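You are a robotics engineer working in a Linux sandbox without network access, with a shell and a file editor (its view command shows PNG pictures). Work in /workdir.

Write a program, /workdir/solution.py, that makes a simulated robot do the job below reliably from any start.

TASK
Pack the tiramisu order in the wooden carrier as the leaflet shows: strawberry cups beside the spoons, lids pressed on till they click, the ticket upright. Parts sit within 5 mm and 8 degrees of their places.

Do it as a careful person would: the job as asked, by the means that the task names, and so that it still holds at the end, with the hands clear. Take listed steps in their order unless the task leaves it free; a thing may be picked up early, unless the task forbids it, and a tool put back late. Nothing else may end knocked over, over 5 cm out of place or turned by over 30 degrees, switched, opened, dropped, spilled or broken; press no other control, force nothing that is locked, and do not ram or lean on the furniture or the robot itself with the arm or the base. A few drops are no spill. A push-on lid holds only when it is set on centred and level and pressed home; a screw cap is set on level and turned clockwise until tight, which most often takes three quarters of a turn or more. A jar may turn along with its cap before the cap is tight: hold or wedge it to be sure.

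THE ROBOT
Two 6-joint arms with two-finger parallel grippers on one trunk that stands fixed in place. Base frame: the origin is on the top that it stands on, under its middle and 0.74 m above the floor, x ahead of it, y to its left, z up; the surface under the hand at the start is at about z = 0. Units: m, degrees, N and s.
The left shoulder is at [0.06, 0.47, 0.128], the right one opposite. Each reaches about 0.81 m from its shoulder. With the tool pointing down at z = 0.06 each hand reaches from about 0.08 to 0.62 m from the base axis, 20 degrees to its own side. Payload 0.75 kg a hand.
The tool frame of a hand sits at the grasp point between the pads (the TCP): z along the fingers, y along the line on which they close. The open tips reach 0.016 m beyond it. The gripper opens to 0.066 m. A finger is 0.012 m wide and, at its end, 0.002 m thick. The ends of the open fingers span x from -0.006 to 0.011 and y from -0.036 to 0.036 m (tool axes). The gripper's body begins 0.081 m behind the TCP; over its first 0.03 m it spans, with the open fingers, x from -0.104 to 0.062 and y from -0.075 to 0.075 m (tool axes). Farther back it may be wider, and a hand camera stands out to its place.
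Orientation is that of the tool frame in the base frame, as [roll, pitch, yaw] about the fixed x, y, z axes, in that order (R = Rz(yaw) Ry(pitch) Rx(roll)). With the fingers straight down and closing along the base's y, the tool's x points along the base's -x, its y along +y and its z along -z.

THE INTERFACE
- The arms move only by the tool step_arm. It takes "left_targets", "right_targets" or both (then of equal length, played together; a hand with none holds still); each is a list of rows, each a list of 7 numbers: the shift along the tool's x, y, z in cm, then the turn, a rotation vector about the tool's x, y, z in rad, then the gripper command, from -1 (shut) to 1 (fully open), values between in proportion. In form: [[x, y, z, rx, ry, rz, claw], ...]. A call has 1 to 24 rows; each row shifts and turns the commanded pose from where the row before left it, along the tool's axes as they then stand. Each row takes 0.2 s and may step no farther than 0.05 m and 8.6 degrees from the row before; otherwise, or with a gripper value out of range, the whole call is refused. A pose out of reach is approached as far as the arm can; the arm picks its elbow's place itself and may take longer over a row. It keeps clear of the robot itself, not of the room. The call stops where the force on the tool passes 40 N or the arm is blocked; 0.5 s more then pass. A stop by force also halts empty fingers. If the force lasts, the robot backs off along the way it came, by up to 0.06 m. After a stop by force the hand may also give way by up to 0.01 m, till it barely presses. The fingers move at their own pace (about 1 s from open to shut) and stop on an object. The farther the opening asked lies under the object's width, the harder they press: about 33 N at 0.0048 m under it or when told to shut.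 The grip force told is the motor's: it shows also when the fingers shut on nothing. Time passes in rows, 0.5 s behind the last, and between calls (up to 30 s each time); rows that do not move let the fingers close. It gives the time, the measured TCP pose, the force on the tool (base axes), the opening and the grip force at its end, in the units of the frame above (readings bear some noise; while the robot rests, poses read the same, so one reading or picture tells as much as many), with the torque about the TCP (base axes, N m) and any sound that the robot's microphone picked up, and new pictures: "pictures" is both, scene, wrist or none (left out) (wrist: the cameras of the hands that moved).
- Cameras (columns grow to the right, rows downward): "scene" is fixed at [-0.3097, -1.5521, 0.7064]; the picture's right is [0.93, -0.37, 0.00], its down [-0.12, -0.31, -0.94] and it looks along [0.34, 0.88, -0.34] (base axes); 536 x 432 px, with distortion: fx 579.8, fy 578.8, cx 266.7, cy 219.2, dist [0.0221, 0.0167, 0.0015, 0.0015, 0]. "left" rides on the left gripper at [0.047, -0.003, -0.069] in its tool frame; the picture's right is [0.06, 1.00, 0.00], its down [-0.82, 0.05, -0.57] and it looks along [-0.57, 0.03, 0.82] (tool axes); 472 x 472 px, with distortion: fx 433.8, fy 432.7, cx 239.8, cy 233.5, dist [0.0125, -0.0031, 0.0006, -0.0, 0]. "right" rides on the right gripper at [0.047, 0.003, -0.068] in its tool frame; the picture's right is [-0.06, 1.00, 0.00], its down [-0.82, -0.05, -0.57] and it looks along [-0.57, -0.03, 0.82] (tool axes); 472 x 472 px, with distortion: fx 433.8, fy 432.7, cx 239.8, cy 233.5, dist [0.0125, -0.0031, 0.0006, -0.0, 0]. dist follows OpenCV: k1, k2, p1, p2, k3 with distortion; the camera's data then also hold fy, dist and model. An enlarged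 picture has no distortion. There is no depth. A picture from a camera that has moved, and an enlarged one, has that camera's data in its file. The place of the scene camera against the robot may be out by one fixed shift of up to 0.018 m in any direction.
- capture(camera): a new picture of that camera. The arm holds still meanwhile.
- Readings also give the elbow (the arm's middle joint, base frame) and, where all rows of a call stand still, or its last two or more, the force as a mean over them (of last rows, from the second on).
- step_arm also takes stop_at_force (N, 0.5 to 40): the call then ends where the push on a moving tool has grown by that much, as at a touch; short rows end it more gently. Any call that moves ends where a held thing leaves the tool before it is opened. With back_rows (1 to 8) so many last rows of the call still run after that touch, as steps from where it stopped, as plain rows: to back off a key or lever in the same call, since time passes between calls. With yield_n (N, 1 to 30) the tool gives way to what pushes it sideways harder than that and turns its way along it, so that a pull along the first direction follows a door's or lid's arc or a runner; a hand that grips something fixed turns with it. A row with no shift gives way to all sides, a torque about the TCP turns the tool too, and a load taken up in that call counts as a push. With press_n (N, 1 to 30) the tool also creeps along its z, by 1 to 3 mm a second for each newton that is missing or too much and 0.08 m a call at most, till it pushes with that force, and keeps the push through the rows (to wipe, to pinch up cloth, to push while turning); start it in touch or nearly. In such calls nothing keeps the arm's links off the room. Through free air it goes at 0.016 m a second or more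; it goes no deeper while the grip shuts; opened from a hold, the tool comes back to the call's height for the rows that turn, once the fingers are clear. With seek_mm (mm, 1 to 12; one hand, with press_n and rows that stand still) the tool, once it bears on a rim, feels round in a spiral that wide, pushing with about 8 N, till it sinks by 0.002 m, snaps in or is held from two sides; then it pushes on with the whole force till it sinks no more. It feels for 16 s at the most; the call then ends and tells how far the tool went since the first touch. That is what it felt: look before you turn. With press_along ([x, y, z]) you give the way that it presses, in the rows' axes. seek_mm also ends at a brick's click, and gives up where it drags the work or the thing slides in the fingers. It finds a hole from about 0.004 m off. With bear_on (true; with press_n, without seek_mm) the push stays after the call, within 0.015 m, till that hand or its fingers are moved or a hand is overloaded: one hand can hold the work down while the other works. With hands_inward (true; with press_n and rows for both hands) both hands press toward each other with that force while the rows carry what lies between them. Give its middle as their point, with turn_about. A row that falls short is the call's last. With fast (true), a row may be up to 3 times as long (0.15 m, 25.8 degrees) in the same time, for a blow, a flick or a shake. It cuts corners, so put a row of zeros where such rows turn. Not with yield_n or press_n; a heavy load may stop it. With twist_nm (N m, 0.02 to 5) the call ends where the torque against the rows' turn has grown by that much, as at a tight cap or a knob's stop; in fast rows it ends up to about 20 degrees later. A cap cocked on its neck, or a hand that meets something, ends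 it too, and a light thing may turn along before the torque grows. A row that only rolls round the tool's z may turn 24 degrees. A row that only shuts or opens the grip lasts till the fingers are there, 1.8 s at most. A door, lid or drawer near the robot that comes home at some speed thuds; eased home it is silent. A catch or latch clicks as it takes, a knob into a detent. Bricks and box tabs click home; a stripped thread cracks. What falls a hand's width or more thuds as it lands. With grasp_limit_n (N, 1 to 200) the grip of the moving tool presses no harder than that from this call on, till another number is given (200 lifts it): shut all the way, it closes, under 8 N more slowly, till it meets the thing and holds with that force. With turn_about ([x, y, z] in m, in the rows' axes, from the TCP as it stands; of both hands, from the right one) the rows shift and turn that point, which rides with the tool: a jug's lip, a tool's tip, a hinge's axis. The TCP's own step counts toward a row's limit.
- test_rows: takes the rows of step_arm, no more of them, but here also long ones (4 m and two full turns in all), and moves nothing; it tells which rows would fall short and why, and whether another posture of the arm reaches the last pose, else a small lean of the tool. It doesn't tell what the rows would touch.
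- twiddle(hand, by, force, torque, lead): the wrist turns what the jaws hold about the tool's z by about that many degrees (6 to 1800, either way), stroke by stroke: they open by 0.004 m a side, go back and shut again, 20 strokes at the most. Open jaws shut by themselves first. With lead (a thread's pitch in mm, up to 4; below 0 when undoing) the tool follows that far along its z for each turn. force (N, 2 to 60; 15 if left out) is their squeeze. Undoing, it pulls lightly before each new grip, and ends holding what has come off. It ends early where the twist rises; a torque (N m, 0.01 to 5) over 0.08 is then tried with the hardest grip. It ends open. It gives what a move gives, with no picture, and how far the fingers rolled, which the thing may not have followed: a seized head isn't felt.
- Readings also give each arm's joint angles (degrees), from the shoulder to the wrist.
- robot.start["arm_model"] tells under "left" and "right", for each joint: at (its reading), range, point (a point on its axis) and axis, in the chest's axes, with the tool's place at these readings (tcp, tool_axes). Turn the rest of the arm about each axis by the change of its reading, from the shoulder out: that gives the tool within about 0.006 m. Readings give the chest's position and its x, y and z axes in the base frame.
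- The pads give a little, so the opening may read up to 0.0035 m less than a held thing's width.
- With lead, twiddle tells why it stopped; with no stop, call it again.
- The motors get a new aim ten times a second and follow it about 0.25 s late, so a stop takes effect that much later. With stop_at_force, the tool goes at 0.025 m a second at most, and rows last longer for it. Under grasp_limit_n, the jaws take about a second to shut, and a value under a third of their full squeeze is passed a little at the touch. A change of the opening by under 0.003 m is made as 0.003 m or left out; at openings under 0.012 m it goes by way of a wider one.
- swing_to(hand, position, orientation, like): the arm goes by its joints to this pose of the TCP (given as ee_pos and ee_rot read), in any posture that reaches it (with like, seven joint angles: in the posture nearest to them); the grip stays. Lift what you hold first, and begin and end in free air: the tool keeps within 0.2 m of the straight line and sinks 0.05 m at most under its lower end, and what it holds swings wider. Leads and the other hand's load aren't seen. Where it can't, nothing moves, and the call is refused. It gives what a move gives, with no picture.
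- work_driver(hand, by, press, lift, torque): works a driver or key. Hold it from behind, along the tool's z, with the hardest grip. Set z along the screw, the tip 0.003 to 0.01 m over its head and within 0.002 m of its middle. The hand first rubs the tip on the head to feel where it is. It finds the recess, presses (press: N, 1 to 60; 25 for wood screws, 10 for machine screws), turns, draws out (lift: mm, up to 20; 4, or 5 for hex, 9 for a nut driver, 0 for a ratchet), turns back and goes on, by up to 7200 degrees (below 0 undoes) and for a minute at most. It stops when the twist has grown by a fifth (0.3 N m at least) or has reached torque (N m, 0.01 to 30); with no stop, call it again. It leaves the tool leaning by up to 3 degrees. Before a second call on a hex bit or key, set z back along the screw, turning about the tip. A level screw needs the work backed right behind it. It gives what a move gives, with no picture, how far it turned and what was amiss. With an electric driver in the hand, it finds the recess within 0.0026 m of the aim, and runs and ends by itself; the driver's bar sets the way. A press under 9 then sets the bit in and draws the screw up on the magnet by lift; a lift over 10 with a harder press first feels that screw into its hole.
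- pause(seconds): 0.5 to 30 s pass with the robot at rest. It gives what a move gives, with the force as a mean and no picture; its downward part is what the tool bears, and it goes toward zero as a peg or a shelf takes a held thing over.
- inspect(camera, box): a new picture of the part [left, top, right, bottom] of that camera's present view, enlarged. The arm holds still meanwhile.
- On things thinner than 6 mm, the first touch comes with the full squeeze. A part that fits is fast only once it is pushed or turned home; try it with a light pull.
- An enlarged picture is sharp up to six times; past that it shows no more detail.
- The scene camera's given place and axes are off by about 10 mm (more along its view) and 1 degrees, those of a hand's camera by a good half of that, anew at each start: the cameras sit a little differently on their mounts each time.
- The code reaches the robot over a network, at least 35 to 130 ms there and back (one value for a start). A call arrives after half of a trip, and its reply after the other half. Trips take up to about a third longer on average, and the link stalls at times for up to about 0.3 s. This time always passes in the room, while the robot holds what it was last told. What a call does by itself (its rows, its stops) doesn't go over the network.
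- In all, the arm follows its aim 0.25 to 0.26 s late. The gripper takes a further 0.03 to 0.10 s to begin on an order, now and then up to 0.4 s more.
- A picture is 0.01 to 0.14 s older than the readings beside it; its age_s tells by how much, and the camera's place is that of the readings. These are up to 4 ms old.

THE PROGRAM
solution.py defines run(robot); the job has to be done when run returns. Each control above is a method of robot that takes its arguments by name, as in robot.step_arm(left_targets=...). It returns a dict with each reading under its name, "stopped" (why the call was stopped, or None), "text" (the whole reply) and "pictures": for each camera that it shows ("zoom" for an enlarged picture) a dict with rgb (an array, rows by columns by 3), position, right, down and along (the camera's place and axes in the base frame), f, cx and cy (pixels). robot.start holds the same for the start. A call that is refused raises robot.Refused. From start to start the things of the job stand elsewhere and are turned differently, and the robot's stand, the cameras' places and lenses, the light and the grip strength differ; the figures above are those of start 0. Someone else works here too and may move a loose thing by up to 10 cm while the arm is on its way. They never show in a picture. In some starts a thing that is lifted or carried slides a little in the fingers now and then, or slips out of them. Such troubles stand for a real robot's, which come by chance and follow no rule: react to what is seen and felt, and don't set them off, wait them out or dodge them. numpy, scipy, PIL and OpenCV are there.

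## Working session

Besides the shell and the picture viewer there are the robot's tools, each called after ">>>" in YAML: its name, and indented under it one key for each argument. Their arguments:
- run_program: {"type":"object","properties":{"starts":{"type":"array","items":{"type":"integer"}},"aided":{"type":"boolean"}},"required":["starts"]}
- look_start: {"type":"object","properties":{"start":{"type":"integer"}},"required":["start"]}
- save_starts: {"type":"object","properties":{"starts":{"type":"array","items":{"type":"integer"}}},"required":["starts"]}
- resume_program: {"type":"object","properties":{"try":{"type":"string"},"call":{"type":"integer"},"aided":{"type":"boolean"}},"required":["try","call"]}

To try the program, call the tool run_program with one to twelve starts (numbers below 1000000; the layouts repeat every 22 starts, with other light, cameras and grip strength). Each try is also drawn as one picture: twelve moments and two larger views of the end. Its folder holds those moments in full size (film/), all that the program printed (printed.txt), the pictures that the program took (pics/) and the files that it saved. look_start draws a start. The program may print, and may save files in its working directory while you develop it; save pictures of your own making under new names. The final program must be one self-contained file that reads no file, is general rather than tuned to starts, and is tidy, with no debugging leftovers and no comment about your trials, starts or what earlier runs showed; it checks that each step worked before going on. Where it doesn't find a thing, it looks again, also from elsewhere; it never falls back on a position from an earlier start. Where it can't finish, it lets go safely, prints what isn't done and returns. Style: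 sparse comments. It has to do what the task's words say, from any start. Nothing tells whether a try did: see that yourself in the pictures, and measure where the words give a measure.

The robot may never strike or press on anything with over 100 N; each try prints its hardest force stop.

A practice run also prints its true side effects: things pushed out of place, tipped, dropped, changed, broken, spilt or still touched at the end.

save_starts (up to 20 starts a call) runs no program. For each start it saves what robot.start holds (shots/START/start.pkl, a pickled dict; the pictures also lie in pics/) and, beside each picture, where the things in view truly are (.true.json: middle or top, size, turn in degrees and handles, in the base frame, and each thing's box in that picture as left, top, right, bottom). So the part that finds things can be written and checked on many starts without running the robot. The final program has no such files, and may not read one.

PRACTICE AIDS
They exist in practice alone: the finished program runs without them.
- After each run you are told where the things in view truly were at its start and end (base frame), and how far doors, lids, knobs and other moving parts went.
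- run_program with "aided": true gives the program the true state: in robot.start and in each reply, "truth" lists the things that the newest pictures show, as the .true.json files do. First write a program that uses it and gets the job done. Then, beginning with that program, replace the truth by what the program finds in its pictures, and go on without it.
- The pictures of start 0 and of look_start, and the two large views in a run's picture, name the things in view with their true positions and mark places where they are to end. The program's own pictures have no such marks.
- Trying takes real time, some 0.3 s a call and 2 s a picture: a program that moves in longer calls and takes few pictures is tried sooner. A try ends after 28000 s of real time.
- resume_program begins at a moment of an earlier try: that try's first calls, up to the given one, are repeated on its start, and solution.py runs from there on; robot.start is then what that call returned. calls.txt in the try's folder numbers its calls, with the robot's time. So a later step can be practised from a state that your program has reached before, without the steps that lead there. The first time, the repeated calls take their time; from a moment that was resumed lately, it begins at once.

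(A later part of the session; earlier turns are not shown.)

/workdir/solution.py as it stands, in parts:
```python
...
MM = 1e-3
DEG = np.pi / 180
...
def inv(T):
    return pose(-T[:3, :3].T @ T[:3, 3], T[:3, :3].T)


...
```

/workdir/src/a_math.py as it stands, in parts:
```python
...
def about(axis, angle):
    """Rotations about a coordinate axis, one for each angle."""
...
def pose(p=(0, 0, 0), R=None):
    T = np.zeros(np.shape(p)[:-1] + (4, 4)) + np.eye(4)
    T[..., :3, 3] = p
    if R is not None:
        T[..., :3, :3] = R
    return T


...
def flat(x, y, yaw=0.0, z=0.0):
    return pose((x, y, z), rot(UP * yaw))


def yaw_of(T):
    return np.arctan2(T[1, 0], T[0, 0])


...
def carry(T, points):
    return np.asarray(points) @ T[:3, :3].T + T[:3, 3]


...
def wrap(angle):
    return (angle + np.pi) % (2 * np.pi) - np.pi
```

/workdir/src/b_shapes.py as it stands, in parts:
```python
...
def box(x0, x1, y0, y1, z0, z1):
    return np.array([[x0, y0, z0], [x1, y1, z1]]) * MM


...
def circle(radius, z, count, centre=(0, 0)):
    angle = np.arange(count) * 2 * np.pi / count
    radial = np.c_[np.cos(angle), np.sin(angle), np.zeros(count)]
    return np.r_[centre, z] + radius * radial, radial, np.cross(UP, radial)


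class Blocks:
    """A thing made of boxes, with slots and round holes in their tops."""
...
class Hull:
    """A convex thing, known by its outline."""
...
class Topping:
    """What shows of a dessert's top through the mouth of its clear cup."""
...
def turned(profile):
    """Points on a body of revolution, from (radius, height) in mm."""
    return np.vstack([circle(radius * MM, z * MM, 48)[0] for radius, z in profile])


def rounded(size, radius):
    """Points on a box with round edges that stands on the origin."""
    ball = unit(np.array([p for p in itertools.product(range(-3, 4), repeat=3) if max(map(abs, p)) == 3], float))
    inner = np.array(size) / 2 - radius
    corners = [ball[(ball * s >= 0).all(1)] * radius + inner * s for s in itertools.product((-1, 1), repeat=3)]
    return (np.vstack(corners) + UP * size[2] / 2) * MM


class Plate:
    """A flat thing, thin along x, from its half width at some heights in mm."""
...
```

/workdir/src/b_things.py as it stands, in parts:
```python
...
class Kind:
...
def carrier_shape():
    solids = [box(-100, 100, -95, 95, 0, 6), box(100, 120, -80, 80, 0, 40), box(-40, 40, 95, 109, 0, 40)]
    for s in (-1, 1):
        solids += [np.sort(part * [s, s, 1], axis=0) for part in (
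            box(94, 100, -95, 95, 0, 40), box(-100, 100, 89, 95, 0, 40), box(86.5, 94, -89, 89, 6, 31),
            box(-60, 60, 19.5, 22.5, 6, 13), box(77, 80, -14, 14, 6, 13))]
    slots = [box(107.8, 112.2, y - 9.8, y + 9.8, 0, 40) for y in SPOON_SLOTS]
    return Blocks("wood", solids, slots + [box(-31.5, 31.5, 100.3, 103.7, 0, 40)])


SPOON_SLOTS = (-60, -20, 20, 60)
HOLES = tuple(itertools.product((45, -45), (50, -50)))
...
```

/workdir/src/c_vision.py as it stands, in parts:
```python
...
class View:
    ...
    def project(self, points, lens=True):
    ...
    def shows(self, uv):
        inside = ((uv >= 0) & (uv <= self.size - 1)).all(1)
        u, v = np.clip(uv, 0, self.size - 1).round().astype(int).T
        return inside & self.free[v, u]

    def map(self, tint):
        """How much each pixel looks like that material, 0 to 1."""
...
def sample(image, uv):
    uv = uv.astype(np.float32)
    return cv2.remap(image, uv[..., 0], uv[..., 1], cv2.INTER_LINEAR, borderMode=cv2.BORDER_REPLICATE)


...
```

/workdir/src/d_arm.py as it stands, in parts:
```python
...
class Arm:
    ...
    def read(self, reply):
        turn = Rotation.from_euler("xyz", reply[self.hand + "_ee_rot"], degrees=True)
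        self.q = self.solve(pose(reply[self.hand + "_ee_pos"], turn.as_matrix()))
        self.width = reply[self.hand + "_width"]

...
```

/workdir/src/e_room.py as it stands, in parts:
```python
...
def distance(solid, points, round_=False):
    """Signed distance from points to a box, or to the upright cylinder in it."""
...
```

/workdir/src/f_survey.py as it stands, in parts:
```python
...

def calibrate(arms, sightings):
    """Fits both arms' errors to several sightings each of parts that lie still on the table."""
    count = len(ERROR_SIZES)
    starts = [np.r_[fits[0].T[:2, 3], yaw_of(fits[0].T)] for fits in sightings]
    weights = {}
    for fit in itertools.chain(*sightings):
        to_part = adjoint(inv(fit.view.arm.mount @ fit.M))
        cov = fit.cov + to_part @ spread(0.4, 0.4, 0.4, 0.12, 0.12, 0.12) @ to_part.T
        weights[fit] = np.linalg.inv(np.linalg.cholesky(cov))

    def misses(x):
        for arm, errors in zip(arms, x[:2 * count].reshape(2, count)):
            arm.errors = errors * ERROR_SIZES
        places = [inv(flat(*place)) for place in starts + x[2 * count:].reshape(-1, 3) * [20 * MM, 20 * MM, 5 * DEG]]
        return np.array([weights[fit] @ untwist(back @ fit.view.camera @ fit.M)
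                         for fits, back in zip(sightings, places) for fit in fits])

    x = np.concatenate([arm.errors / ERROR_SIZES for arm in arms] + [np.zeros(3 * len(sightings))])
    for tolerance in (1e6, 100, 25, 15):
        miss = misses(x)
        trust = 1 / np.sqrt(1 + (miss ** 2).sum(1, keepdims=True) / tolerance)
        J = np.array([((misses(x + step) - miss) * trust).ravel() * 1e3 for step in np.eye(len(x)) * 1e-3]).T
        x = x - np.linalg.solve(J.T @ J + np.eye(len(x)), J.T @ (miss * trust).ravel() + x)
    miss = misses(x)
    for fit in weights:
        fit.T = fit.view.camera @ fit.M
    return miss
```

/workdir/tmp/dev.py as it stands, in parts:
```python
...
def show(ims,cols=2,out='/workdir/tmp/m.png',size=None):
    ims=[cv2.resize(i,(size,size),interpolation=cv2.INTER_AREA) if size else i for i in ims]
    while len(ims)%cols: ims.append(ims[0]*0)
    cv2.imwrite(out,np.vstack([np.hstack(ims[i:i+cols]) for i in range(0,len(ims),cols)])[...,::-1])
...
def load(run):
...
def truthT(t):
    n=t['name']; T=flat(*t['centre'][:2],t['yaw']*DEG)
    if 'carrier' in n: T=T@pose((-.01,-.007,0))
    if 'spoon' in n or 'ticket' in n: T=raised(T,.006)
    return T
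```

View /workdir/tmp/m.png

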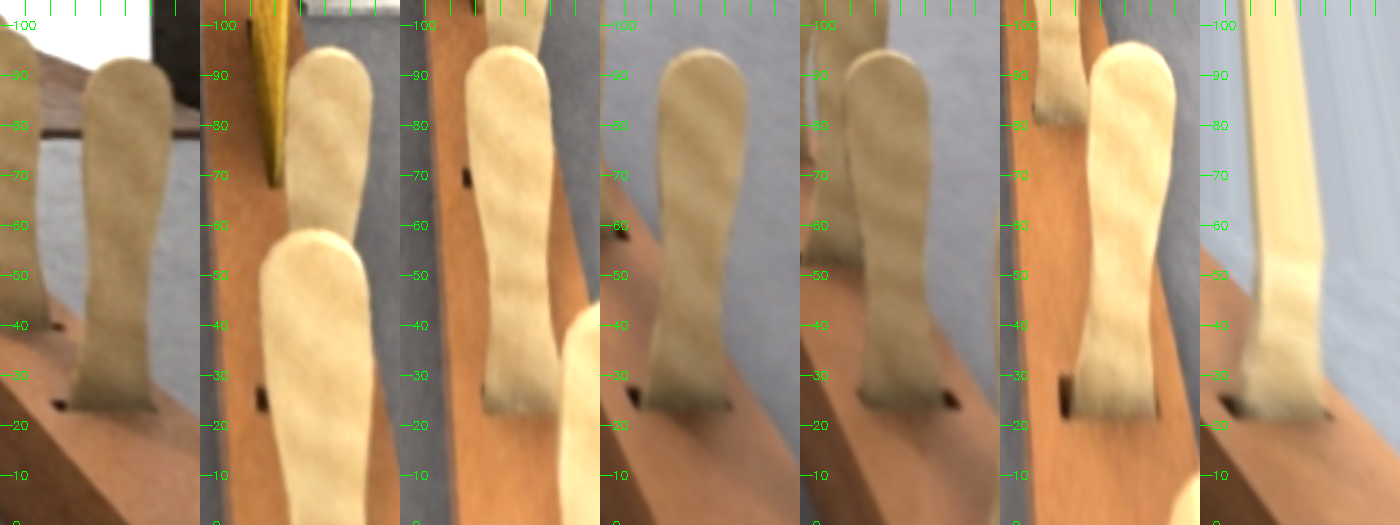

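```bash
cd /workdir; python3 - <<'E'
s=open('src/b_things.py').read()
a=s.index("SPOON_SLOTS = ")
s=s[:a]+'''def spoon_profile():
    end = [(8.5 * np.sin(a), 8.5 - 8.5 * np.cos(a)) for a in np.linspace(0, np.pi / 2, 9)]
    half = end + [(8.5 - 2.75 * np.exp(-((z - 47) / 18) ** 2), z) for z in range(11, 47, 4)]
    return half + [(width, 94 - z) for width, z in half[::-1]]


def cup(name, tint):
    return Kind(name, Topping(tint, (24.15, 53.9), (24.8, 60)), [box(-25.5, 25.5, -25.5, 25.5, 0, 60)], 56, 1, True)


FLOOR, LEDGE = 6 * MM, 31 * MM
SPOON_SLOTS = (-60, -20, 20, 60)
RACK_SLOTS = (-5.5, 34.5, 74.5, 114.5)
RACK_TICKET = -85.5
HOLES = tuple(itertools.product((42, -42), (48, -48)))
CARRIER = Kind("carrier", carrier_shape(), carrier_shape().solids, 25, 4)
ICE = Kind("ice pack", Hull("blue", rounded((150, 36, 24), 5)), [box(-75, 75, -18, 18, 0, 24)], 14, 1)
FIN = box(-50, 50, -2, 2, 3, 58)
HOLDER = Kind("pot holder", Blocks("card", [box(-92.4, 92.4, -87.4, 87.4, 2.5, 3), FIN], holes=[
    np.array([x, y, 24.5, 2.9, 3]) * MM for x, y in HOLES]), [box(-92.5, 92.5, -87.5, 87.5, 0, 3), FIN], 2, 2)
STRAWBERRY, COFFEE = cup("strawberry cup", "red"), cup("coffee cup", "cocoa")
LID = Kind("lid", Hull("white", turned([(27.8, 0), (28.1, 2), (28.1, 9), (25.8, 14), (23, 16.3)])),
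           [box(-28, 28, -28, 28, 0, 16.5)], 9, 1, True)
SPOON = Kind("spoon", Plate("wood", spoon_profile(), 2), [box(-1, 1, -8.5, 8.5, 0, 94)], 47, 1)
TICKET = Kind("ticket", Hull("yellow", rounded((60, 1.5, 85), 0)), [box(-30, 30, -1, 1, 0, 85)], 55, 1)
RACK = Kind("rack", Blocks("card", [box(-16, 16, -135, 135, 0, 30)]), [box(-16, 16, -135, 135, 0, 30)], 20, 1)
LEAFLET = Kind("leaflet", Hull("white", np.zeros((1, 3))),
               [box(max(0, z * 0.55 - 8), 200, -212, 212, 0, z + 20) for z in range(0, 270, 20)], 0, 1)
'''
s=s.replace("box(107.8, 112.2, y - 9.8","box(108, 112.3, y - 9.8").replace("box(86.5, 94, -89, 89, 6, 31)","box(86.2, 94, -89, 89, 6, 31)")
open('src/b_things.py','w').write(s)
s=open('src/f_survey.py').read()
s=s.replace('''def calibrate(arms''','''def plan_view(views, tint, z, xs, ys):
    """The level z seen from above: how much each spot looks like that material, -0.5 to 0.5."""
    points = np.stack([*np.meshgrid(xs, ys), np.full((len(ys), len(xs)), z)], -1).reshape(-1, 3)
    total, weight = np.zeros(len(points)), np.full(len(points), 1e-6)
    for view in views:
        camera = view.camera
        here = carry(inv(camera), points)
        uv = view.project(here)
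        w = view.shows(uv) * (here[:, 2] > 0.02) * ((camera[2, 3] - z) / np.linalg.norm(here, axis=1)) ** 4
        total += w * (sample(view.map(tint), uv.reshape(len(ys), len(xs), 2)).ravel() - 0.5)
        weight += w
    return (total / weight).reshape(len(ys), len(xs)).astype(np.float32)


def candidates(views, kind, area, count, pitch=4 * MM):
    """Likely poses of a part in an area, the best first, by its footprint."""
    reach = int(np.abs(np.array(kind.solids)[:, :, :2]).max() * 1.45 / pitch) + 5
    xs, ys = (np.arange(low - reach * pitch, high + reach * pitch, pitch) for low, high in area)
    image = plan_view(views, kind.shape.tint, kind.height, xs, ys)
    steps = np.arange(-reach, reach + 1) * pitch
    grid = np.stack(np.meshgrid(steps, steps, [0.0]), -1)[:, :, 0]
    outline = [solid * [1, 1, 0] + [[0, 0, -1], [0, 0, 1]] for solid in kind.solids]
    yaws = [0.0] if kind.round else np.arange(0, 360 if kind is LEAFLET else 180 / max(1, kind.turns / 2), 4) * DEG
    scores = []
    for yaw in yaws:
        away = np.min([distance(solid, grid @ about(2, yaw), kind.round) for solid in outline], axis=0)
        inside, outside = away < -2 * MM, (away > 3 * MM) & (away < 15 * MM)
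        template = (inside / inside.sum() - outside / outside.sum()).astype(np.float32)
        scores.append(cv2.matchTemplate(image, template, cv2.TM_CCORR))
    score, which, found = np.max(scores, axis=0), np.argmax(scores, axis=0), []
    while len(found) < count and score.max() > 0.25:
        row, column = np.unravel_index(score.argmax(), score.shape)
        found.append(flat(xs[column + reach], ys[row + reach], yaws[which[row, column]]))
        cv2.circle(score, (int(column), int(row)), int(0.045 / pitch), 0, -1)
    return found


def calibrate(arms''')
open('src/f_survey.py','w').write(s)
E
cat > tmp/t9.py <<'E'
exec(open('/workdir/tmp/dev.py').read())
cal=pickle.load(open('/workdir/tmp/cal013.pkl','rb')); ims=[]
AREA=((0.0,0.62),(-0.6,0.66))
for S in (0,1,3,6,17):
    R,V,L=load(f'013_start{S}'); V=[v for k,v in enumerate(V[:14]) if k%7!=4]
    if len(sys.argv)>1:
        for a,e in zip(R.arms,cal[S]): a.errors=e
    for kind,name,n in ((CARRIER,'carrier',1),(HOLDER,'holder',1),(ICE,'ice',1),(RACK,'ticket',1),(LEAFLET,'leaf',1),(STRAWBERRY,'straw',2),(COFFEE,'coffee',2),(LID,'lid',4)):
        t0=time.time(); C=candidates(V,kind,AREA,n+2); tr=[truthT(t)@(pose((-.0855,0,0)) if kind is RACK else pose((0,-.0965,0)) if kind is LEAFLET else pose()) for t in R.truth if name in t['name']]
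        print(S,kind.name,'%.1fs'%(time.time()-t0),' | '.join('%d %d'%(min(np.linalg.norm((T-X)[:2,3]) for X in tr)*1000,0 if kind.round else wrap(yaw_of(T)-yaw_of(tr[0]))/DEG) for T in C))
    xs=np.arange(-.1,.9,.004); ys=np.arange(-.7,.8,.004)
    P=lambda t,z:plan_view(V,t,z,xs,ys)+.5
    w=P('white',0); ims.append((np.clip(np.dstack([P('card',.01)+P('red',.056)+w*.6,P('wood',.025)+w*.6,P('blue',.01)+w*.6+P('cocoa',.056)*.7]),0,1)*255).astype(np.uint8)[::-1])
show(ims,5)
E
python3 tmp/t9.py
```

```text
0 carrier 0.5s 12 94 | 38 166 | 68 94
0 pot holder 0.3s 10 -2 | 44 -90 | 47 -90
0 ice pack 0.2s 11 176 | 53 173 | 39 -178
0 rack 0.3s 15 -94 | 59 -94 | 29 -94Traceback (most recent call last):
  File "/workdir/tmp/t9.py", line 10, in <module>
    print(S,kind.name,'%.1fs'%(time.time()-t0),' | '.join('%d %d'%(min(np.linalg.norm((T-X)[:2,3]) for X in tr)*1000,0 if kind.round else wrap(yaw_of(T)-yaw_of(tr[0]))/DEG) for T in C))
                                               ~~~~~~~~~~^^^^^^^^^^^^^^^^^^^^^^^^^^^^^^^^^^^^^^^^^^^^^^^^^^^^^^^^^^^^^^^^^^^^^^^^^^^^^^^^^^^^^^^^^^^^^^^^^^^^^^^^^^^^^^^^^^^^^^^^^^^^^^^
  File "/workdir/tmp/t9.py", line 10, in <genexpr>
    print(S,kind.name,'%.1fs'%(time.time()-t0),' | '.join('%d %d'%(min(np.linalg.norm((T-X)[:2,3]) for X in tr)*1000,0 if kind.round else wrap(yaw_of(T)-yaw_of(tr[0]))/DEG) for T in C))
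                                                                   ~~~^^^^^^^^^^^^^^^^^^^^^^^^^^^^^^^^^^^^^^^^^
ValueError: min() iterable argument is empty
```

View /workdir/tmp/m.png

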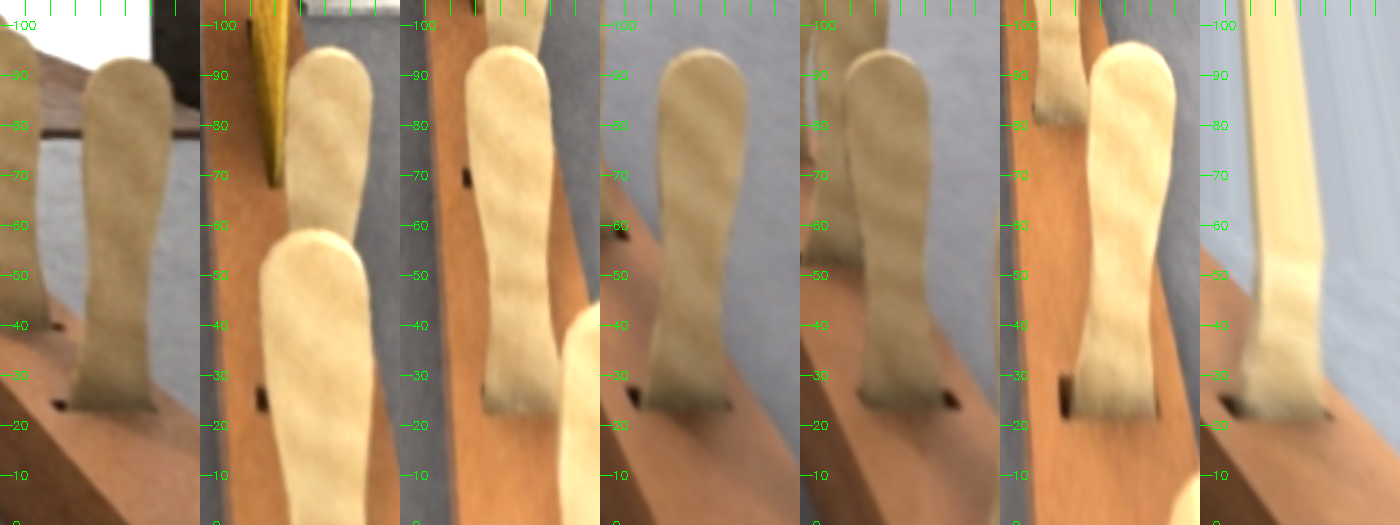

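```bash
cd /workdir && ls -la . src tmp runs | head -120 && wc -l src/*.py
```

```text
.:
total 76
drwxr-xr-x  8 agent agent  4096 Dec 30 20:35 .
drwxr-xr-x 22 root  root   4096 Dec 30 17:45 ..
-rw-r--r--  1 agent agent   202 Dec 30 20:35 build.py
drwxr-xr-x  2 agent agent  4096 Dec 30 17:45 pics
drwxr-xr-x 17 agent agent  4096 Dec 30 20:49 runs
drwxr-xr-x 24 agent agent  4096 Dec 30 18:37 shots
-rw-r--r--  1 agent agent 40767 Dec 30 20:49 solution.py
drwxr-xr-x  2 agent agent  4096 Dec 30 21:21 src
drwxr-xr-x  3 agent agent  4096 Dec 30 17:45 start0
drwxr-xr-x  2 agent agent  4096 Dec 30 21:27 tmp

runs:
total 68
drwxr-xr-x 17 agent agent 4096 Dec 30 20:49 .
drwxr-xr-x  8 agent agent 4096 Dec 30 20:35 ..
drwxr-xr-x  3 agent agent 4096 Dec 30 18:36 002_start1
drwxr-xr-x  4 agent agent 4096 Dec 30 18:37 004_start4
drwxr-xr-x  4 agent agent 4096 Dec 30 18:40 005_start0
drwxr-xr-x  4 agent agent 4096 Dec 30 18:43 006_start0
drwxr-xr-x  4 agent agent 4096 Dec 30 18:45 007_start0
drwxr-xr-x  4 agent agent 4096 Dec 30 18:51 008_start1
drwxr-xr-x  4 agent agent 4096 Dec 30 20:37 009_start0
drwxr-xr-x  4 agent agent 4096 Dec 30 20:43 010_start0
drwxr-xr-x  4 agent agent 4096 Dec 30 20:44 011_start0
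drwxr-xr-x  4 agent agent 4096 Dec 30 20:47 012_start0
drwxr-xr-x  4 agent agent 4096 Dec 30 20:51 013_start0
drwxr-xr-x  4 agent agent 4096 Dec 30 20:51 013_start1
drwxr-xr-x  4 agent agent 4096 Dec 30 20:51 013_start17
drwxr-xr-x  4 agent agent 4096 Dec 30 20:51 013_start3
drwxr-xr-x  4 agent agent 4096 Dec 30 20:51 013_start6

src:
total 60
drwxr-xr-x 2 agent agent 4096 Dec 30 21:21 .
drwxr-xr-x 8 agent agent 4096 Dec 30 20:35 ..
-rw-r--r-- 1 agent agent 3001 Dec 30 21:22 a_math.py
-rw-r--r-- 1 agent agent 8178 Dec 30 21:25 b_shapes.py
-rw-r--r-- 1 agent agent 2758 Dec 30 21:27 b_things.py
-rw-r--r-- 1 agent agent 9324 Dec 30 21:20 c_vision.py
-rw-r--r-- 1 agent agent 8117 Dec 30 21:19 d_arm.py
-rw-r--r-- 1 agent agent 8108 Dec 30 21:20 e_room.py
-rw-r--r-- 1 agent agent 4209 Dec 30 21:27 f_survey.py

tmp:
total 29736
drwxr-xr-x 2 agent agent    4096 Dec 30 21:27 .
drwxr-xr-x 8 agent agent    4096 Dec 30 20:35 ..
-rw-r--r-- 1 agent agent     695 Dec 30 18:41 an1.py
-rw-r--r-- 1 agent agent     825 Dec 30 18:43 an2.py
-rw-r--r-- 1 agent agent    1724 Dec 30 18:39 base.py
-rw-r--r-- 1 agent agent 1377881 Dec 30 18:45 big0.png
-rw-r--r-- 1 agent agent 1360148 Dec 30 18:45 big1.png
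-rw-r--r-- 1 agent agent 1250394 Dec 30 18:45 big10.png
-rw-r--r-- 1 agent agent 1258143 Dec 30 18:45 big11.png
-rw-r--r-- 1 agent agent 1361846 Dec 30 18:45 big12.png
-rw-r--r-- 1 agent agent 1359414 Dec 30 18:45 big13.png
-rw-r--r-- 1 agent agent  979293 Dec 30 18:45 big14.png
-rw-r--r-- 1 agent agent 1079411 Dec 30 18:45 big15.png
-rw-r--r-- 1 agent agent  867689 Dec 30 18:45 big16.png
-rw-r--r-- 1 agent agent  857499 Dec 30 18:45 big17.png
-rw-r--r-- 1 agent agent 1344039 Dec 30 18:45 big2.png
-rw-r--r-- 1 agent agent 1303463 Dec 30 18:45 big3.png
-rw-r--r-- 1 agent agent 1375424 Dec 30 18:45 big4.png
-rw-r--r-- 1 agent agent 1293373 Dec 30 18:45 big5.png
-rw-r--r-- 1 agent agent 1272003 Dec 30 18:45 big6.png
-rw-r--r-- 1 agent agent 1287994 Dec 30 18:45 big7.png
-rw-r--r-- 1 agent agent 1250590 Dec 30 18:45 big8.png
-rw-r--r-- 1 agent agent 1270023 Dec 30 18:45 big9.png
-rw-r--r-- 1 agent agent    1492 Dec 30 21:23 cal013.pkl
-rw-r--r-- 1 agent agent   52096 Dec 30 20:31 d008.pkl
-rw-r--r-- 1 agent agent    1780 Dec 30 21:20 dev.py
-rw-r--r-- 1 agent agent    4027 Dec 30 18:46 geo1.py
-rw-r--r-- 1 agent agent    3998 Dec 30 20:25 geo2.py
-rw-r--r-- 1 agent agent    1546 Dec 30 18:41 kin.py
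-rw-r--r-- 1 agent agent     774 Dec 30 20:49 logger.py
-rw-r--r-- 1 agent agent  780876 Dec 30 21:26 m.png
-rw-r--r-- 1 agent agent     571 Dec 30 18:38 mont.py
-rw-r--r-- 1 agent agent     950 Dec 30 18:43 plot.py
-rw-r--r-- 1 agent agent    1649 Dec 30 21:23 s1.py
-rw-r--r-- 1 agent agent    1685 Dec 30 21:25 s2.py
-rw-r--r-- 1 agent agent    1208 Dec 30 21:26 s3.py
-rw-r--r-- 1 agent agent 3977468 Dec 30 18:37 scenes0.png
-rw-r--r-- 1 agent agent 3319795 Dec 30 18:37 scenes1.png
-rw-r--r-- 1 agent agent    2977 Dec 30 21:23 shapefit.py
-rw-r--r-- 1 agent agent     502 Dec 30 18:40 sheet.py
-rw-r--r-- 1 agent agent     574 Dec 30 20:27 t1.py
-rw-r--r-- 1 agent agent     729 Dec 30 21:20 t2.py
-rw-r--r-- 1 agent agent    1548 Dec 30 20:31 t3.py
-rw-r--r-- 1 agent agent    2212 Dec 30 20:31 t4.py
-rw-r--r-- 1 agent agent    1278 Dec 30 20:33 t5.py
-rw-r--r-- 1 agent agent     452 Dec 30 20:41 t6.py
-rw-r--r-- 1 agent agent     871 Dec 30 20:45 t7.py
-rw-r--r-- 1 agent agent     835 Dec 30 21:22 t8.py
-rw-r--r-- 1 agent agent    1164 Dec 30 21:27 t9.py
-rw-r--r-- 1 agent agent    1137 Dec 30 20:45 x1.py
-rw-r--r-- 1 agent agent    1996 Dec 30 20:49 x2.py
  122 src/a_math.py
  177 src/b_shapes.py
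   49 src/b_things.py
  197 src/c_vision.py
  150 src/d_arm.py
  170 src/e_room.py
   78 src/f_survey.py
  943 total
```

```bash
cd /workdir && cat src/a_math.py src/b_shapes.py src/b_things.py
```

```text
"""Packs the tiramisu order: ice pack, pot holder, cups, lids, spoons, ticket.

Known shapes are fitted to the hand cameras' pictures; the same fits calibrate the arms.
"""
import itertools

import cv2
import numpy as np
from scipy.spatial.transform import Rotation

MM = 1e-3
DEG = np.pi / 180
UP = np.array([0.0, 0.0, 1.0])
HANDS = ("left", "right")


class Trouble(Exception):
    """A step can't be done."""


# ---------------------------------------------------------------- geometry

def skew(v):
    return np.array([[0, -v[2], v[1]], [v[2], 0, -v[0]], [-v[1], v[0], 0]])


def rot(v):
    angle = np.linalg.norm(v)
    if angle < 1e-12:
        return np.eye(3)
    k = skew(np.asarray(v) / angle)
    return np.eye(3) + np.sin(angle) * k + (1 - np.cos(angle)) * k @ k


def about(axis, angle):
    """Rotations about a coordinate axis, one for each angle."""
    R = np.zeros(np.shape(angle) + (3, 3))
    i, j = (axis + 1) % 3, (axis + 2) % 3
    R[..., axis, axis] = 1
    R[..., i, i] = R[..., j, j] = np.cos(angle)
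    R[..., j, i], R[..., i, j] = np.sin(angle), -np.sin(angle)
    return R


def rotvec(R):
    axis = np.array([R[2, 1] - R[1, 2], R[0, 2] - R[2, 0], R[1, 0] - R[0, 1]]) / 2
    sine, cosine = np.linalg.norm(axis), (np.trace(R) - 1) / 2
    if cosine < -0.9:
        return Rotation.from_matrix(R).as_rotvec()
    return axis * (np.arctan2(sine, cosine) / sine if sine > 1e-12 else 1)


def pose(p=(0, 0, 0), R=None):
    T = np.zeros(np.shape(p)[:-1] + (4, 4)) + np.eye(4)
    T[..., :3, 3] = p
    if R is not None:
        T[..., :3, :3] = R
    return T


def inv(T):
    return pose(-T[:3, :3].T @ T[:3, 3], T[:3, :3].T)


def flat(x, y, yaw=0.0, z=0.0):
    return pose((x, y, z), rot(UP * yaw))


def yaw_of(T):
    return np.arctan2(T[1, 0], T[0, 0])


def twist(x):
    return pose(x[:3], rot(x[3:]))


def untwist(T):
    return np.r_[T[:3, 3], rotvec(T[:3, :3])]


def adjoint(T):
    A = np.zeros((6, 6))
    A[:3, :3] = A[3:, 3:] = T[:3, :3]
    A[:3, 3:] = skew(T[:3, 3]) @ T[:3, :3]
    return A


def carry(T, points):
    return np.asarray(points) @ T[:3, :3].T + T[:3, 3]


def blend(A, B, shares):
    """Poses on the straight way from A to B."""
    turn = rotvec(A[:3, :3].T @ B[:3, :3])
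    return np.array([pose(A[:3, 3] + (B[:3, 3] - A[:3, 3]) * s, A[:3, :3] @ rot(turn * s)) for s in shares])


def downward(p, heading, tilt=0.0):
    """The tool at p with its camera looking along the heading; tilt swings the fingers that way."""
    return pose(p, about(2, heading) @ about(1, np.pi - tilt))


def shifted(T, by):
    return pose(by) @ T


def raised(T, height):
    return shifted(T, UP * height)


def unit(v):
    return v / np.maximum(np.linalg.norm(v, axis=-1, keepdims=True), 1e-12)


def spread(*sigmas):
    """Covariance of a twist from three shifts in mm and three turns in degrees."""
    return np.diag((np.array(sigmas, float) * np.repeat([MM, DEG], 3)) ** 2)


def wrap(angle):
    return (angle + np.pi) % (2 * np.pi) - np.pi


# ---------------------------------------------------------------- shapes

RIM, SLOT, CREASE = 0, 1, 2
FINE = 3
TIP = 16.0 * MM


def box(x0, x1, y0, y1, z0, z1):
    return np.array([[x0, y0, z0], [x1, y1, z1]]) * MM


def crosses(solid, eye, points, margin=0.0, beyond=False):
    """Which sight lines from the eye to the points pass through a box."""
    ray = points - eye
    ray = np.where(np.abs(ray) < 1e-9, 1e-9, ray)
    t = (np.array([solid[0] - margin, solid[1] + margin])[:, None] - eye) / ray
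    enter, leave = t.min(0).max(1), t.max(0).min(1)
    return (enter < leave) & (leave > 0) & (beyond | (enter < 1))


def hides(solids, eye, points, margin):
    return np.any([crosses(solid, eye, points, margin) for solid in solids], axis=0)


def circle(radius, z, count, centre=(0, 0)):
    angle = np.arange(count) * 2 * np.pi / count
    radial = np.c_[np.cos(angle), np.sin(angle), np.zeros(count)]
    return np.r_[centre, z] + radius * radial, radial, np.cross(UP, radial)


class Blocks:
    """A thing made of boxes, with slots and round holes in their tops."""

    def __init__(self, tint, solids, slots=(), holes=(), pitch=4 * MM):
        self.tint, self.solids, self.rows = tint, solids, []
        for solid in solids:
            for axis, side in itertools.product(range(3), (0, 1)):
                self.add_face(solid, axis, side, pitch, CREASE, 1)
        for slot in slots:
            self.add_face(slot, 2, 1, pitch / 2, SLOT, -1)
        for x, y, radius, z0, z1 in holes:
            top, radial, along = circle(radius, z1, 36, (x, y))
            self.add(top, along, -radial, UP, RIM)
            self.add(top - UP * (z1 - z0), along, -UP, -radial, RIM)
        self.points, self.along, self.out, self.face, self.kind = map(np.concatenate, zip(*self.rows))

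    def add(self, points, along, out, face, kind):
        vectors = [np.broadcast_to(v, points.shape) for v in (along, out, face)]
        self.rows.append((points, *vectors, np.full(len(points), kind)))

    def add_face(self, solid, axis, side, pitch, kind, sense):
        axes = np.eye(3)
        face = axes[axis] * (2 * side - 1)
        for across, end in itertools.product(set(range(3)) - {axis}, (0, 1)):
            run = 3 - axis - across
            length = solid[1, run] - solid[0, run]
            count = max(1, int(length / pitch))
            points = np.zeros((count, 3))
            points[:, axis], points[:, across] = solid[side, axis], solid[end, across]
            points[:, run] = solid[0, run] + (np.arange(count) + 0.5) / count * length
            out = axes[across] * (2 * end - 1) * sense
            if kind != SLOT:
                points = points[~self.holds(points + (out - face) * 0.3 * MM)
                                & ~self.holds(points + (face - out) * 0.3 * MM)]
            self.add(points, axes[run], out, face, kind)

    def holds(self, points):
        return np.any([((points > s[0]) & (points < s[1])).all(1) for s in self.solids], axis=0)

    def edges(self, eye):
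        sight = unit(eye - self.points)
        brink = (sight * self.out).sum(1) < 0.02
        keep = ((sight * self.face).sum(1) > 0.02) & ~hides(self.solids, eye, self.points, -0.2 * MM)
        outside = self.points + (self.out + self.face) * MM
        backed = np.any([crosses(s, eye, outside, beyond=True) for s in self.solids], axis=0)
        kind = np.where((self.kind == CREASE) & brink & ~backed, RIM, self.kind)
        keep &= np.where(kind == CREASE, self.face[:, 2] > 0.5, brink | (kind == SLOT))
        return self.points[keep], self.along[keep], self.out[keep], kind[keep]


class Hull:
    """A convex thing, known by its outline."""

    def __init__(self, tint, corners):
        self.tint, self.corners, self.middle = tint, corners, corners.mean(0)

    def edges(self, eye):
        ahead = unit(self.middle - eye)
        across = unit(np.cross(ahead, [0.6, 0.7, 0.1]))
        rays = self.corners - eye
        image = rays @ np.c_[across, np.cross(ahead, across)] / np.maximum(rays @ ahead, 1e-3)[:, None]
        ring = cv2.convexHull(image.astype(np.float32), returnPoints=False).ravel()
        ring = np.r_[ring, ring[0]]
        length = np.r_[0, np.cumsum(np.linalg.norm(np.diff(image[ring], axis=0), axis=1))]
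        at = np.interp((np.arange(96) + 0.5) / 96 * length[-1], length, np.arange(len(ring)))
        first, second = self.corners[ring[at.astype(int)]], self.corners[ring[at.astype(int) + 1]]
        points, along = first + (second - first) * (at % 1)[:, None], unit(second - first)
        out = unit(np.cross(along, points - eye))
        out *= np.sign((out * (points - self.middle)).sum(1))[:, None]
        return points, along, out, np.full(len(points), RIM)


class Topping:
    """What shows of a dessert's top through the mouth of its clear cup."""

    def __init__(self, tint, top, mouth):
        self.tint, self.rings = tint, np.array([top, mouth]) * MM

    def edges(self, eye):
        rows = []
        for (radius, z), (other_radius, other_z) in (self.rings, self.rings[::-1]):
            points, radial, along = circle(radius, z, 90)
            through = eye + (points - eye) * (other_z - eye[2]) / (z - eye[2])
            keep = np.hypot(*through[:, :2].T) < other_radius
            rows.append((points[keep], along[keep], radial[keep], np.full(keep.sum(), RIM)))
        return map(np.concatenate, zip(*rows))


def turned(profile):
    """Points on a body of revolution, from (radius, height) in mm."""
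    return np.vstack([circle(radius * MM, z * MM, 48)[0] for radius, z in profile])


def rounded(size, radius):
    """Points on a box with round edges that stands on the origin."""
    ball = unit(np.array([p for p in itertools.product(range(-3, 4), repeat=3) if max(map(abs, p)) == 3], float))
    inner = np.array(size) / 2 - radius
    corners = [ball[(ball * s >= 0).all(1)] * radius + inner * s for s in itertools.product((-1, 1), repeat=3)]
    return (np.vstack(corners) + UP * size[2] / 2) * MM


class Plate:
    """A flat thing, thin along x, from its half width at some heights in mm."""

    def __init__(self, tint, profile, thickness):
        self.tint = tint
        half, z = np.array(profile).T * MM
        ring = np.c_[np.zeros(2 * len(z)), np.r_[half, -half[::-1]], np.r_[z, z[::-1]]]
        length = np.r_[0, np.cumsum(np.linalg.norm(np.diff(ring, axis=0), axis=1))]
        ring = np.array([np.interp(np.linspace(0, length[-1], 120), length, c) for c in ring.T]).T
        middle, along = (ring[1:] + ring[:-1]) / 2, unit(np.diff(ring, axis=0))
        self.face = np.repeat([[1.0, 0, 0], [-1.0, 0, 0]], len(middle), axis=0)
        self.points = np.tile(middle, (2, 1)) + self.face * thickness * MM / 2
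        self.along = np.tile(along, (2, 1))
        self.side = np.cross(self.along, [1, 0, 0])

    def edges(self, eye):
        sight = eye - self.points
        face, side = (sight * self.face).sum(1) > 0, (sight * self.side).sum(1) > 0
        keep = face != side
        return (self.points[keep], self.along[keep], (self.face + self.side)[keep], np.full(keep.sum(), RIM))


def finger(width, side):
    """Corners of a finger as its camera sees it: tip first, in the tool's frame."""
    corners = np.array([[7.6, 1.5, 0], [7.6, 0, 0], [-2.4, 0, 0], [15.3, 19.7, -40], [-22.2, 5.5, -55],
                        [19, 25, -55], [19, 5.5, -55]]) * MM
    return (corners + [0, width / 2, TIP]) * [1, side, 1]


class Fingers:
    tint = "dark"

    def __init__(self, width):
        rows = []
        for side in (-1, 1):
            c = finger(width, side)
            for a, b, count, out in ((0, 3, 30, (1, side, 1)), (0, 1, 1, (1, 0, 1)),
                                     (1, 2, 8, (0, -side, 1)), (2, 4, 30, (-1, -side, 0))):
                share = (np.arange(count)[:, None] + 0.7) / (count + 0.4)
                points = c[a] + (c[b] - c[a]) * share
                rows.append((points, np.tile(unit(c[b] - c[a]), (count, 1)), np.tile(out, (count, 1))))
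        self.points, self.along, self.out = map(np.concatenate, zip(*rows))

    def edges(self, eye):
        return self.points, self.along, self.out, np.full(len(self.points), RIM)

# ---------------------------------------------------------------- the parts
# Each part's frame lies under its middle. The carrier's x points to the spoons, its y to the ticket.

class Kind:
    def __init__(self, name, shape, solids, height, turns, round_=False):
        self.name, self.shape, self.solids, self.round = name, shape, solids, round_
        self.height = height * MM  # where its footprint shows best
        self.turns = turns  # how many yaws its footprint allows


def carrier_shape():
    solids = [box(-100, 100, -95, 95, 0, 6), box(100, 120, -80, 80, 0, 40), box(-40, 40, 95, 109, 0, 40)]
    for s in (-1, 1):
        solids += [np.sort(part * [s, s, 1], axis=0) for part in (
            box(94, 100, -95, 95, 0, 40), box(-100, 100, 89, 95, 0, 40), box(86.2, 94, -89, 89, 6, 31),
            box(-60, 60, 19.5, 22.5, 6, 13), box(77, 80, -14, 14, 6, 13))]
    slots = [box(108, 112.3, y - 9.8, y + 9.8, 0, 40) for y in SPOON_SLOTS]
    return Blocks("wood", solids, slots + [box(-31.5, 31.5, 100.3, 103.7, 0, 40)])


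def spoon_profile():
    end = [(8.5 * np.sin(a), 8.5 - 8.5 * np.cos(a)) for a in np.linspace(0, np.pi / 2, 9)]
    half = end + [(8.5 - 2.75 * np.exp(-((z - 47) / 18) ** 2), z) for z in range(11, 47, 4)]
    return half + [(width, 94 - z) for width, z in half[::-1]]


def cup(name, tint):
    return Kind(name, Topping(tint, (24.15, 53.9), (24.8, 60)), [box(-25.5, 25.5, -25.5, 25.5, 0, 60)], 56, 1, True)


FLOOR, LEDGE = 6 * MM, 31 * MM
SPOON_SLOTS = (-60, -20, 20, 60)
RACK_SLOTS = (-5.5, 34.5, 74.5, 114.5)
RACK_TICKET = -85.5
HOLES = tuple(itertools.product((42, -42), (48, -48)))
CARRIER = Kind("carrier", carrier_shape(), carrier_shape().solids, 25, 4)
ICE = Kind("ice pack", Hull("blue", rounded((150, 36, 24), 5)), [box(-75, 75, -18, 18, 0, 24)], 14, 1)
FIN = box(-50, 50, -2, 2, 3, 58)
HOLDER = Kind("pot holder", Blocks("card", [box(-92.4, 92.4, -87.4, 87.4, 2.5, 3), FIN], holes=[
    np.array([x, y, 24.5, 2.9, 3]) * MM for x, y in HOLES]), [box(-92.5, 92.5, -87.5, 87.5, 0, 3), FIN], 2, 2)
STRAWBERRY, COFFEE = cup("strawberry cup", "red"), cup("coffee cup", "cocoa")
LID = Kind("lid", Hull("white", turned([(27.8, 0), (28.1, 2), (28.1, 9), (25.8, 14), (23, 16.3)])),
           [box(-28, 28, -28, 28, 0, 16.5)], 9, 1, True)
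SPOON = Kind("spoon", Plate("wood", spoon_profile(), 2), [box(-1, 1, -8.5, 8.5, 0, 94)], 47, 1)
TICKET = Kind("ticket", Hull("yellow", rounded((60, 1.5, 85), 0)), [box(-30, 30, -1, 1, 0, 85)], 55, 1)
RACK = Kind("rack", Blocks("card", [box(-16, 16, -135, 135, 0, 30)]), [box(-16, 16, -135, 135, 0, 30)], 20, 1)
LEAFLET = Kind("leaflet", Hull("white", np.zeros((1, 3))),
               [box(max(0, z * 0.55 - 8), 200, -212, 212, 0, z + 20) for z in range(0, 270, 20)], 0, 1)
```

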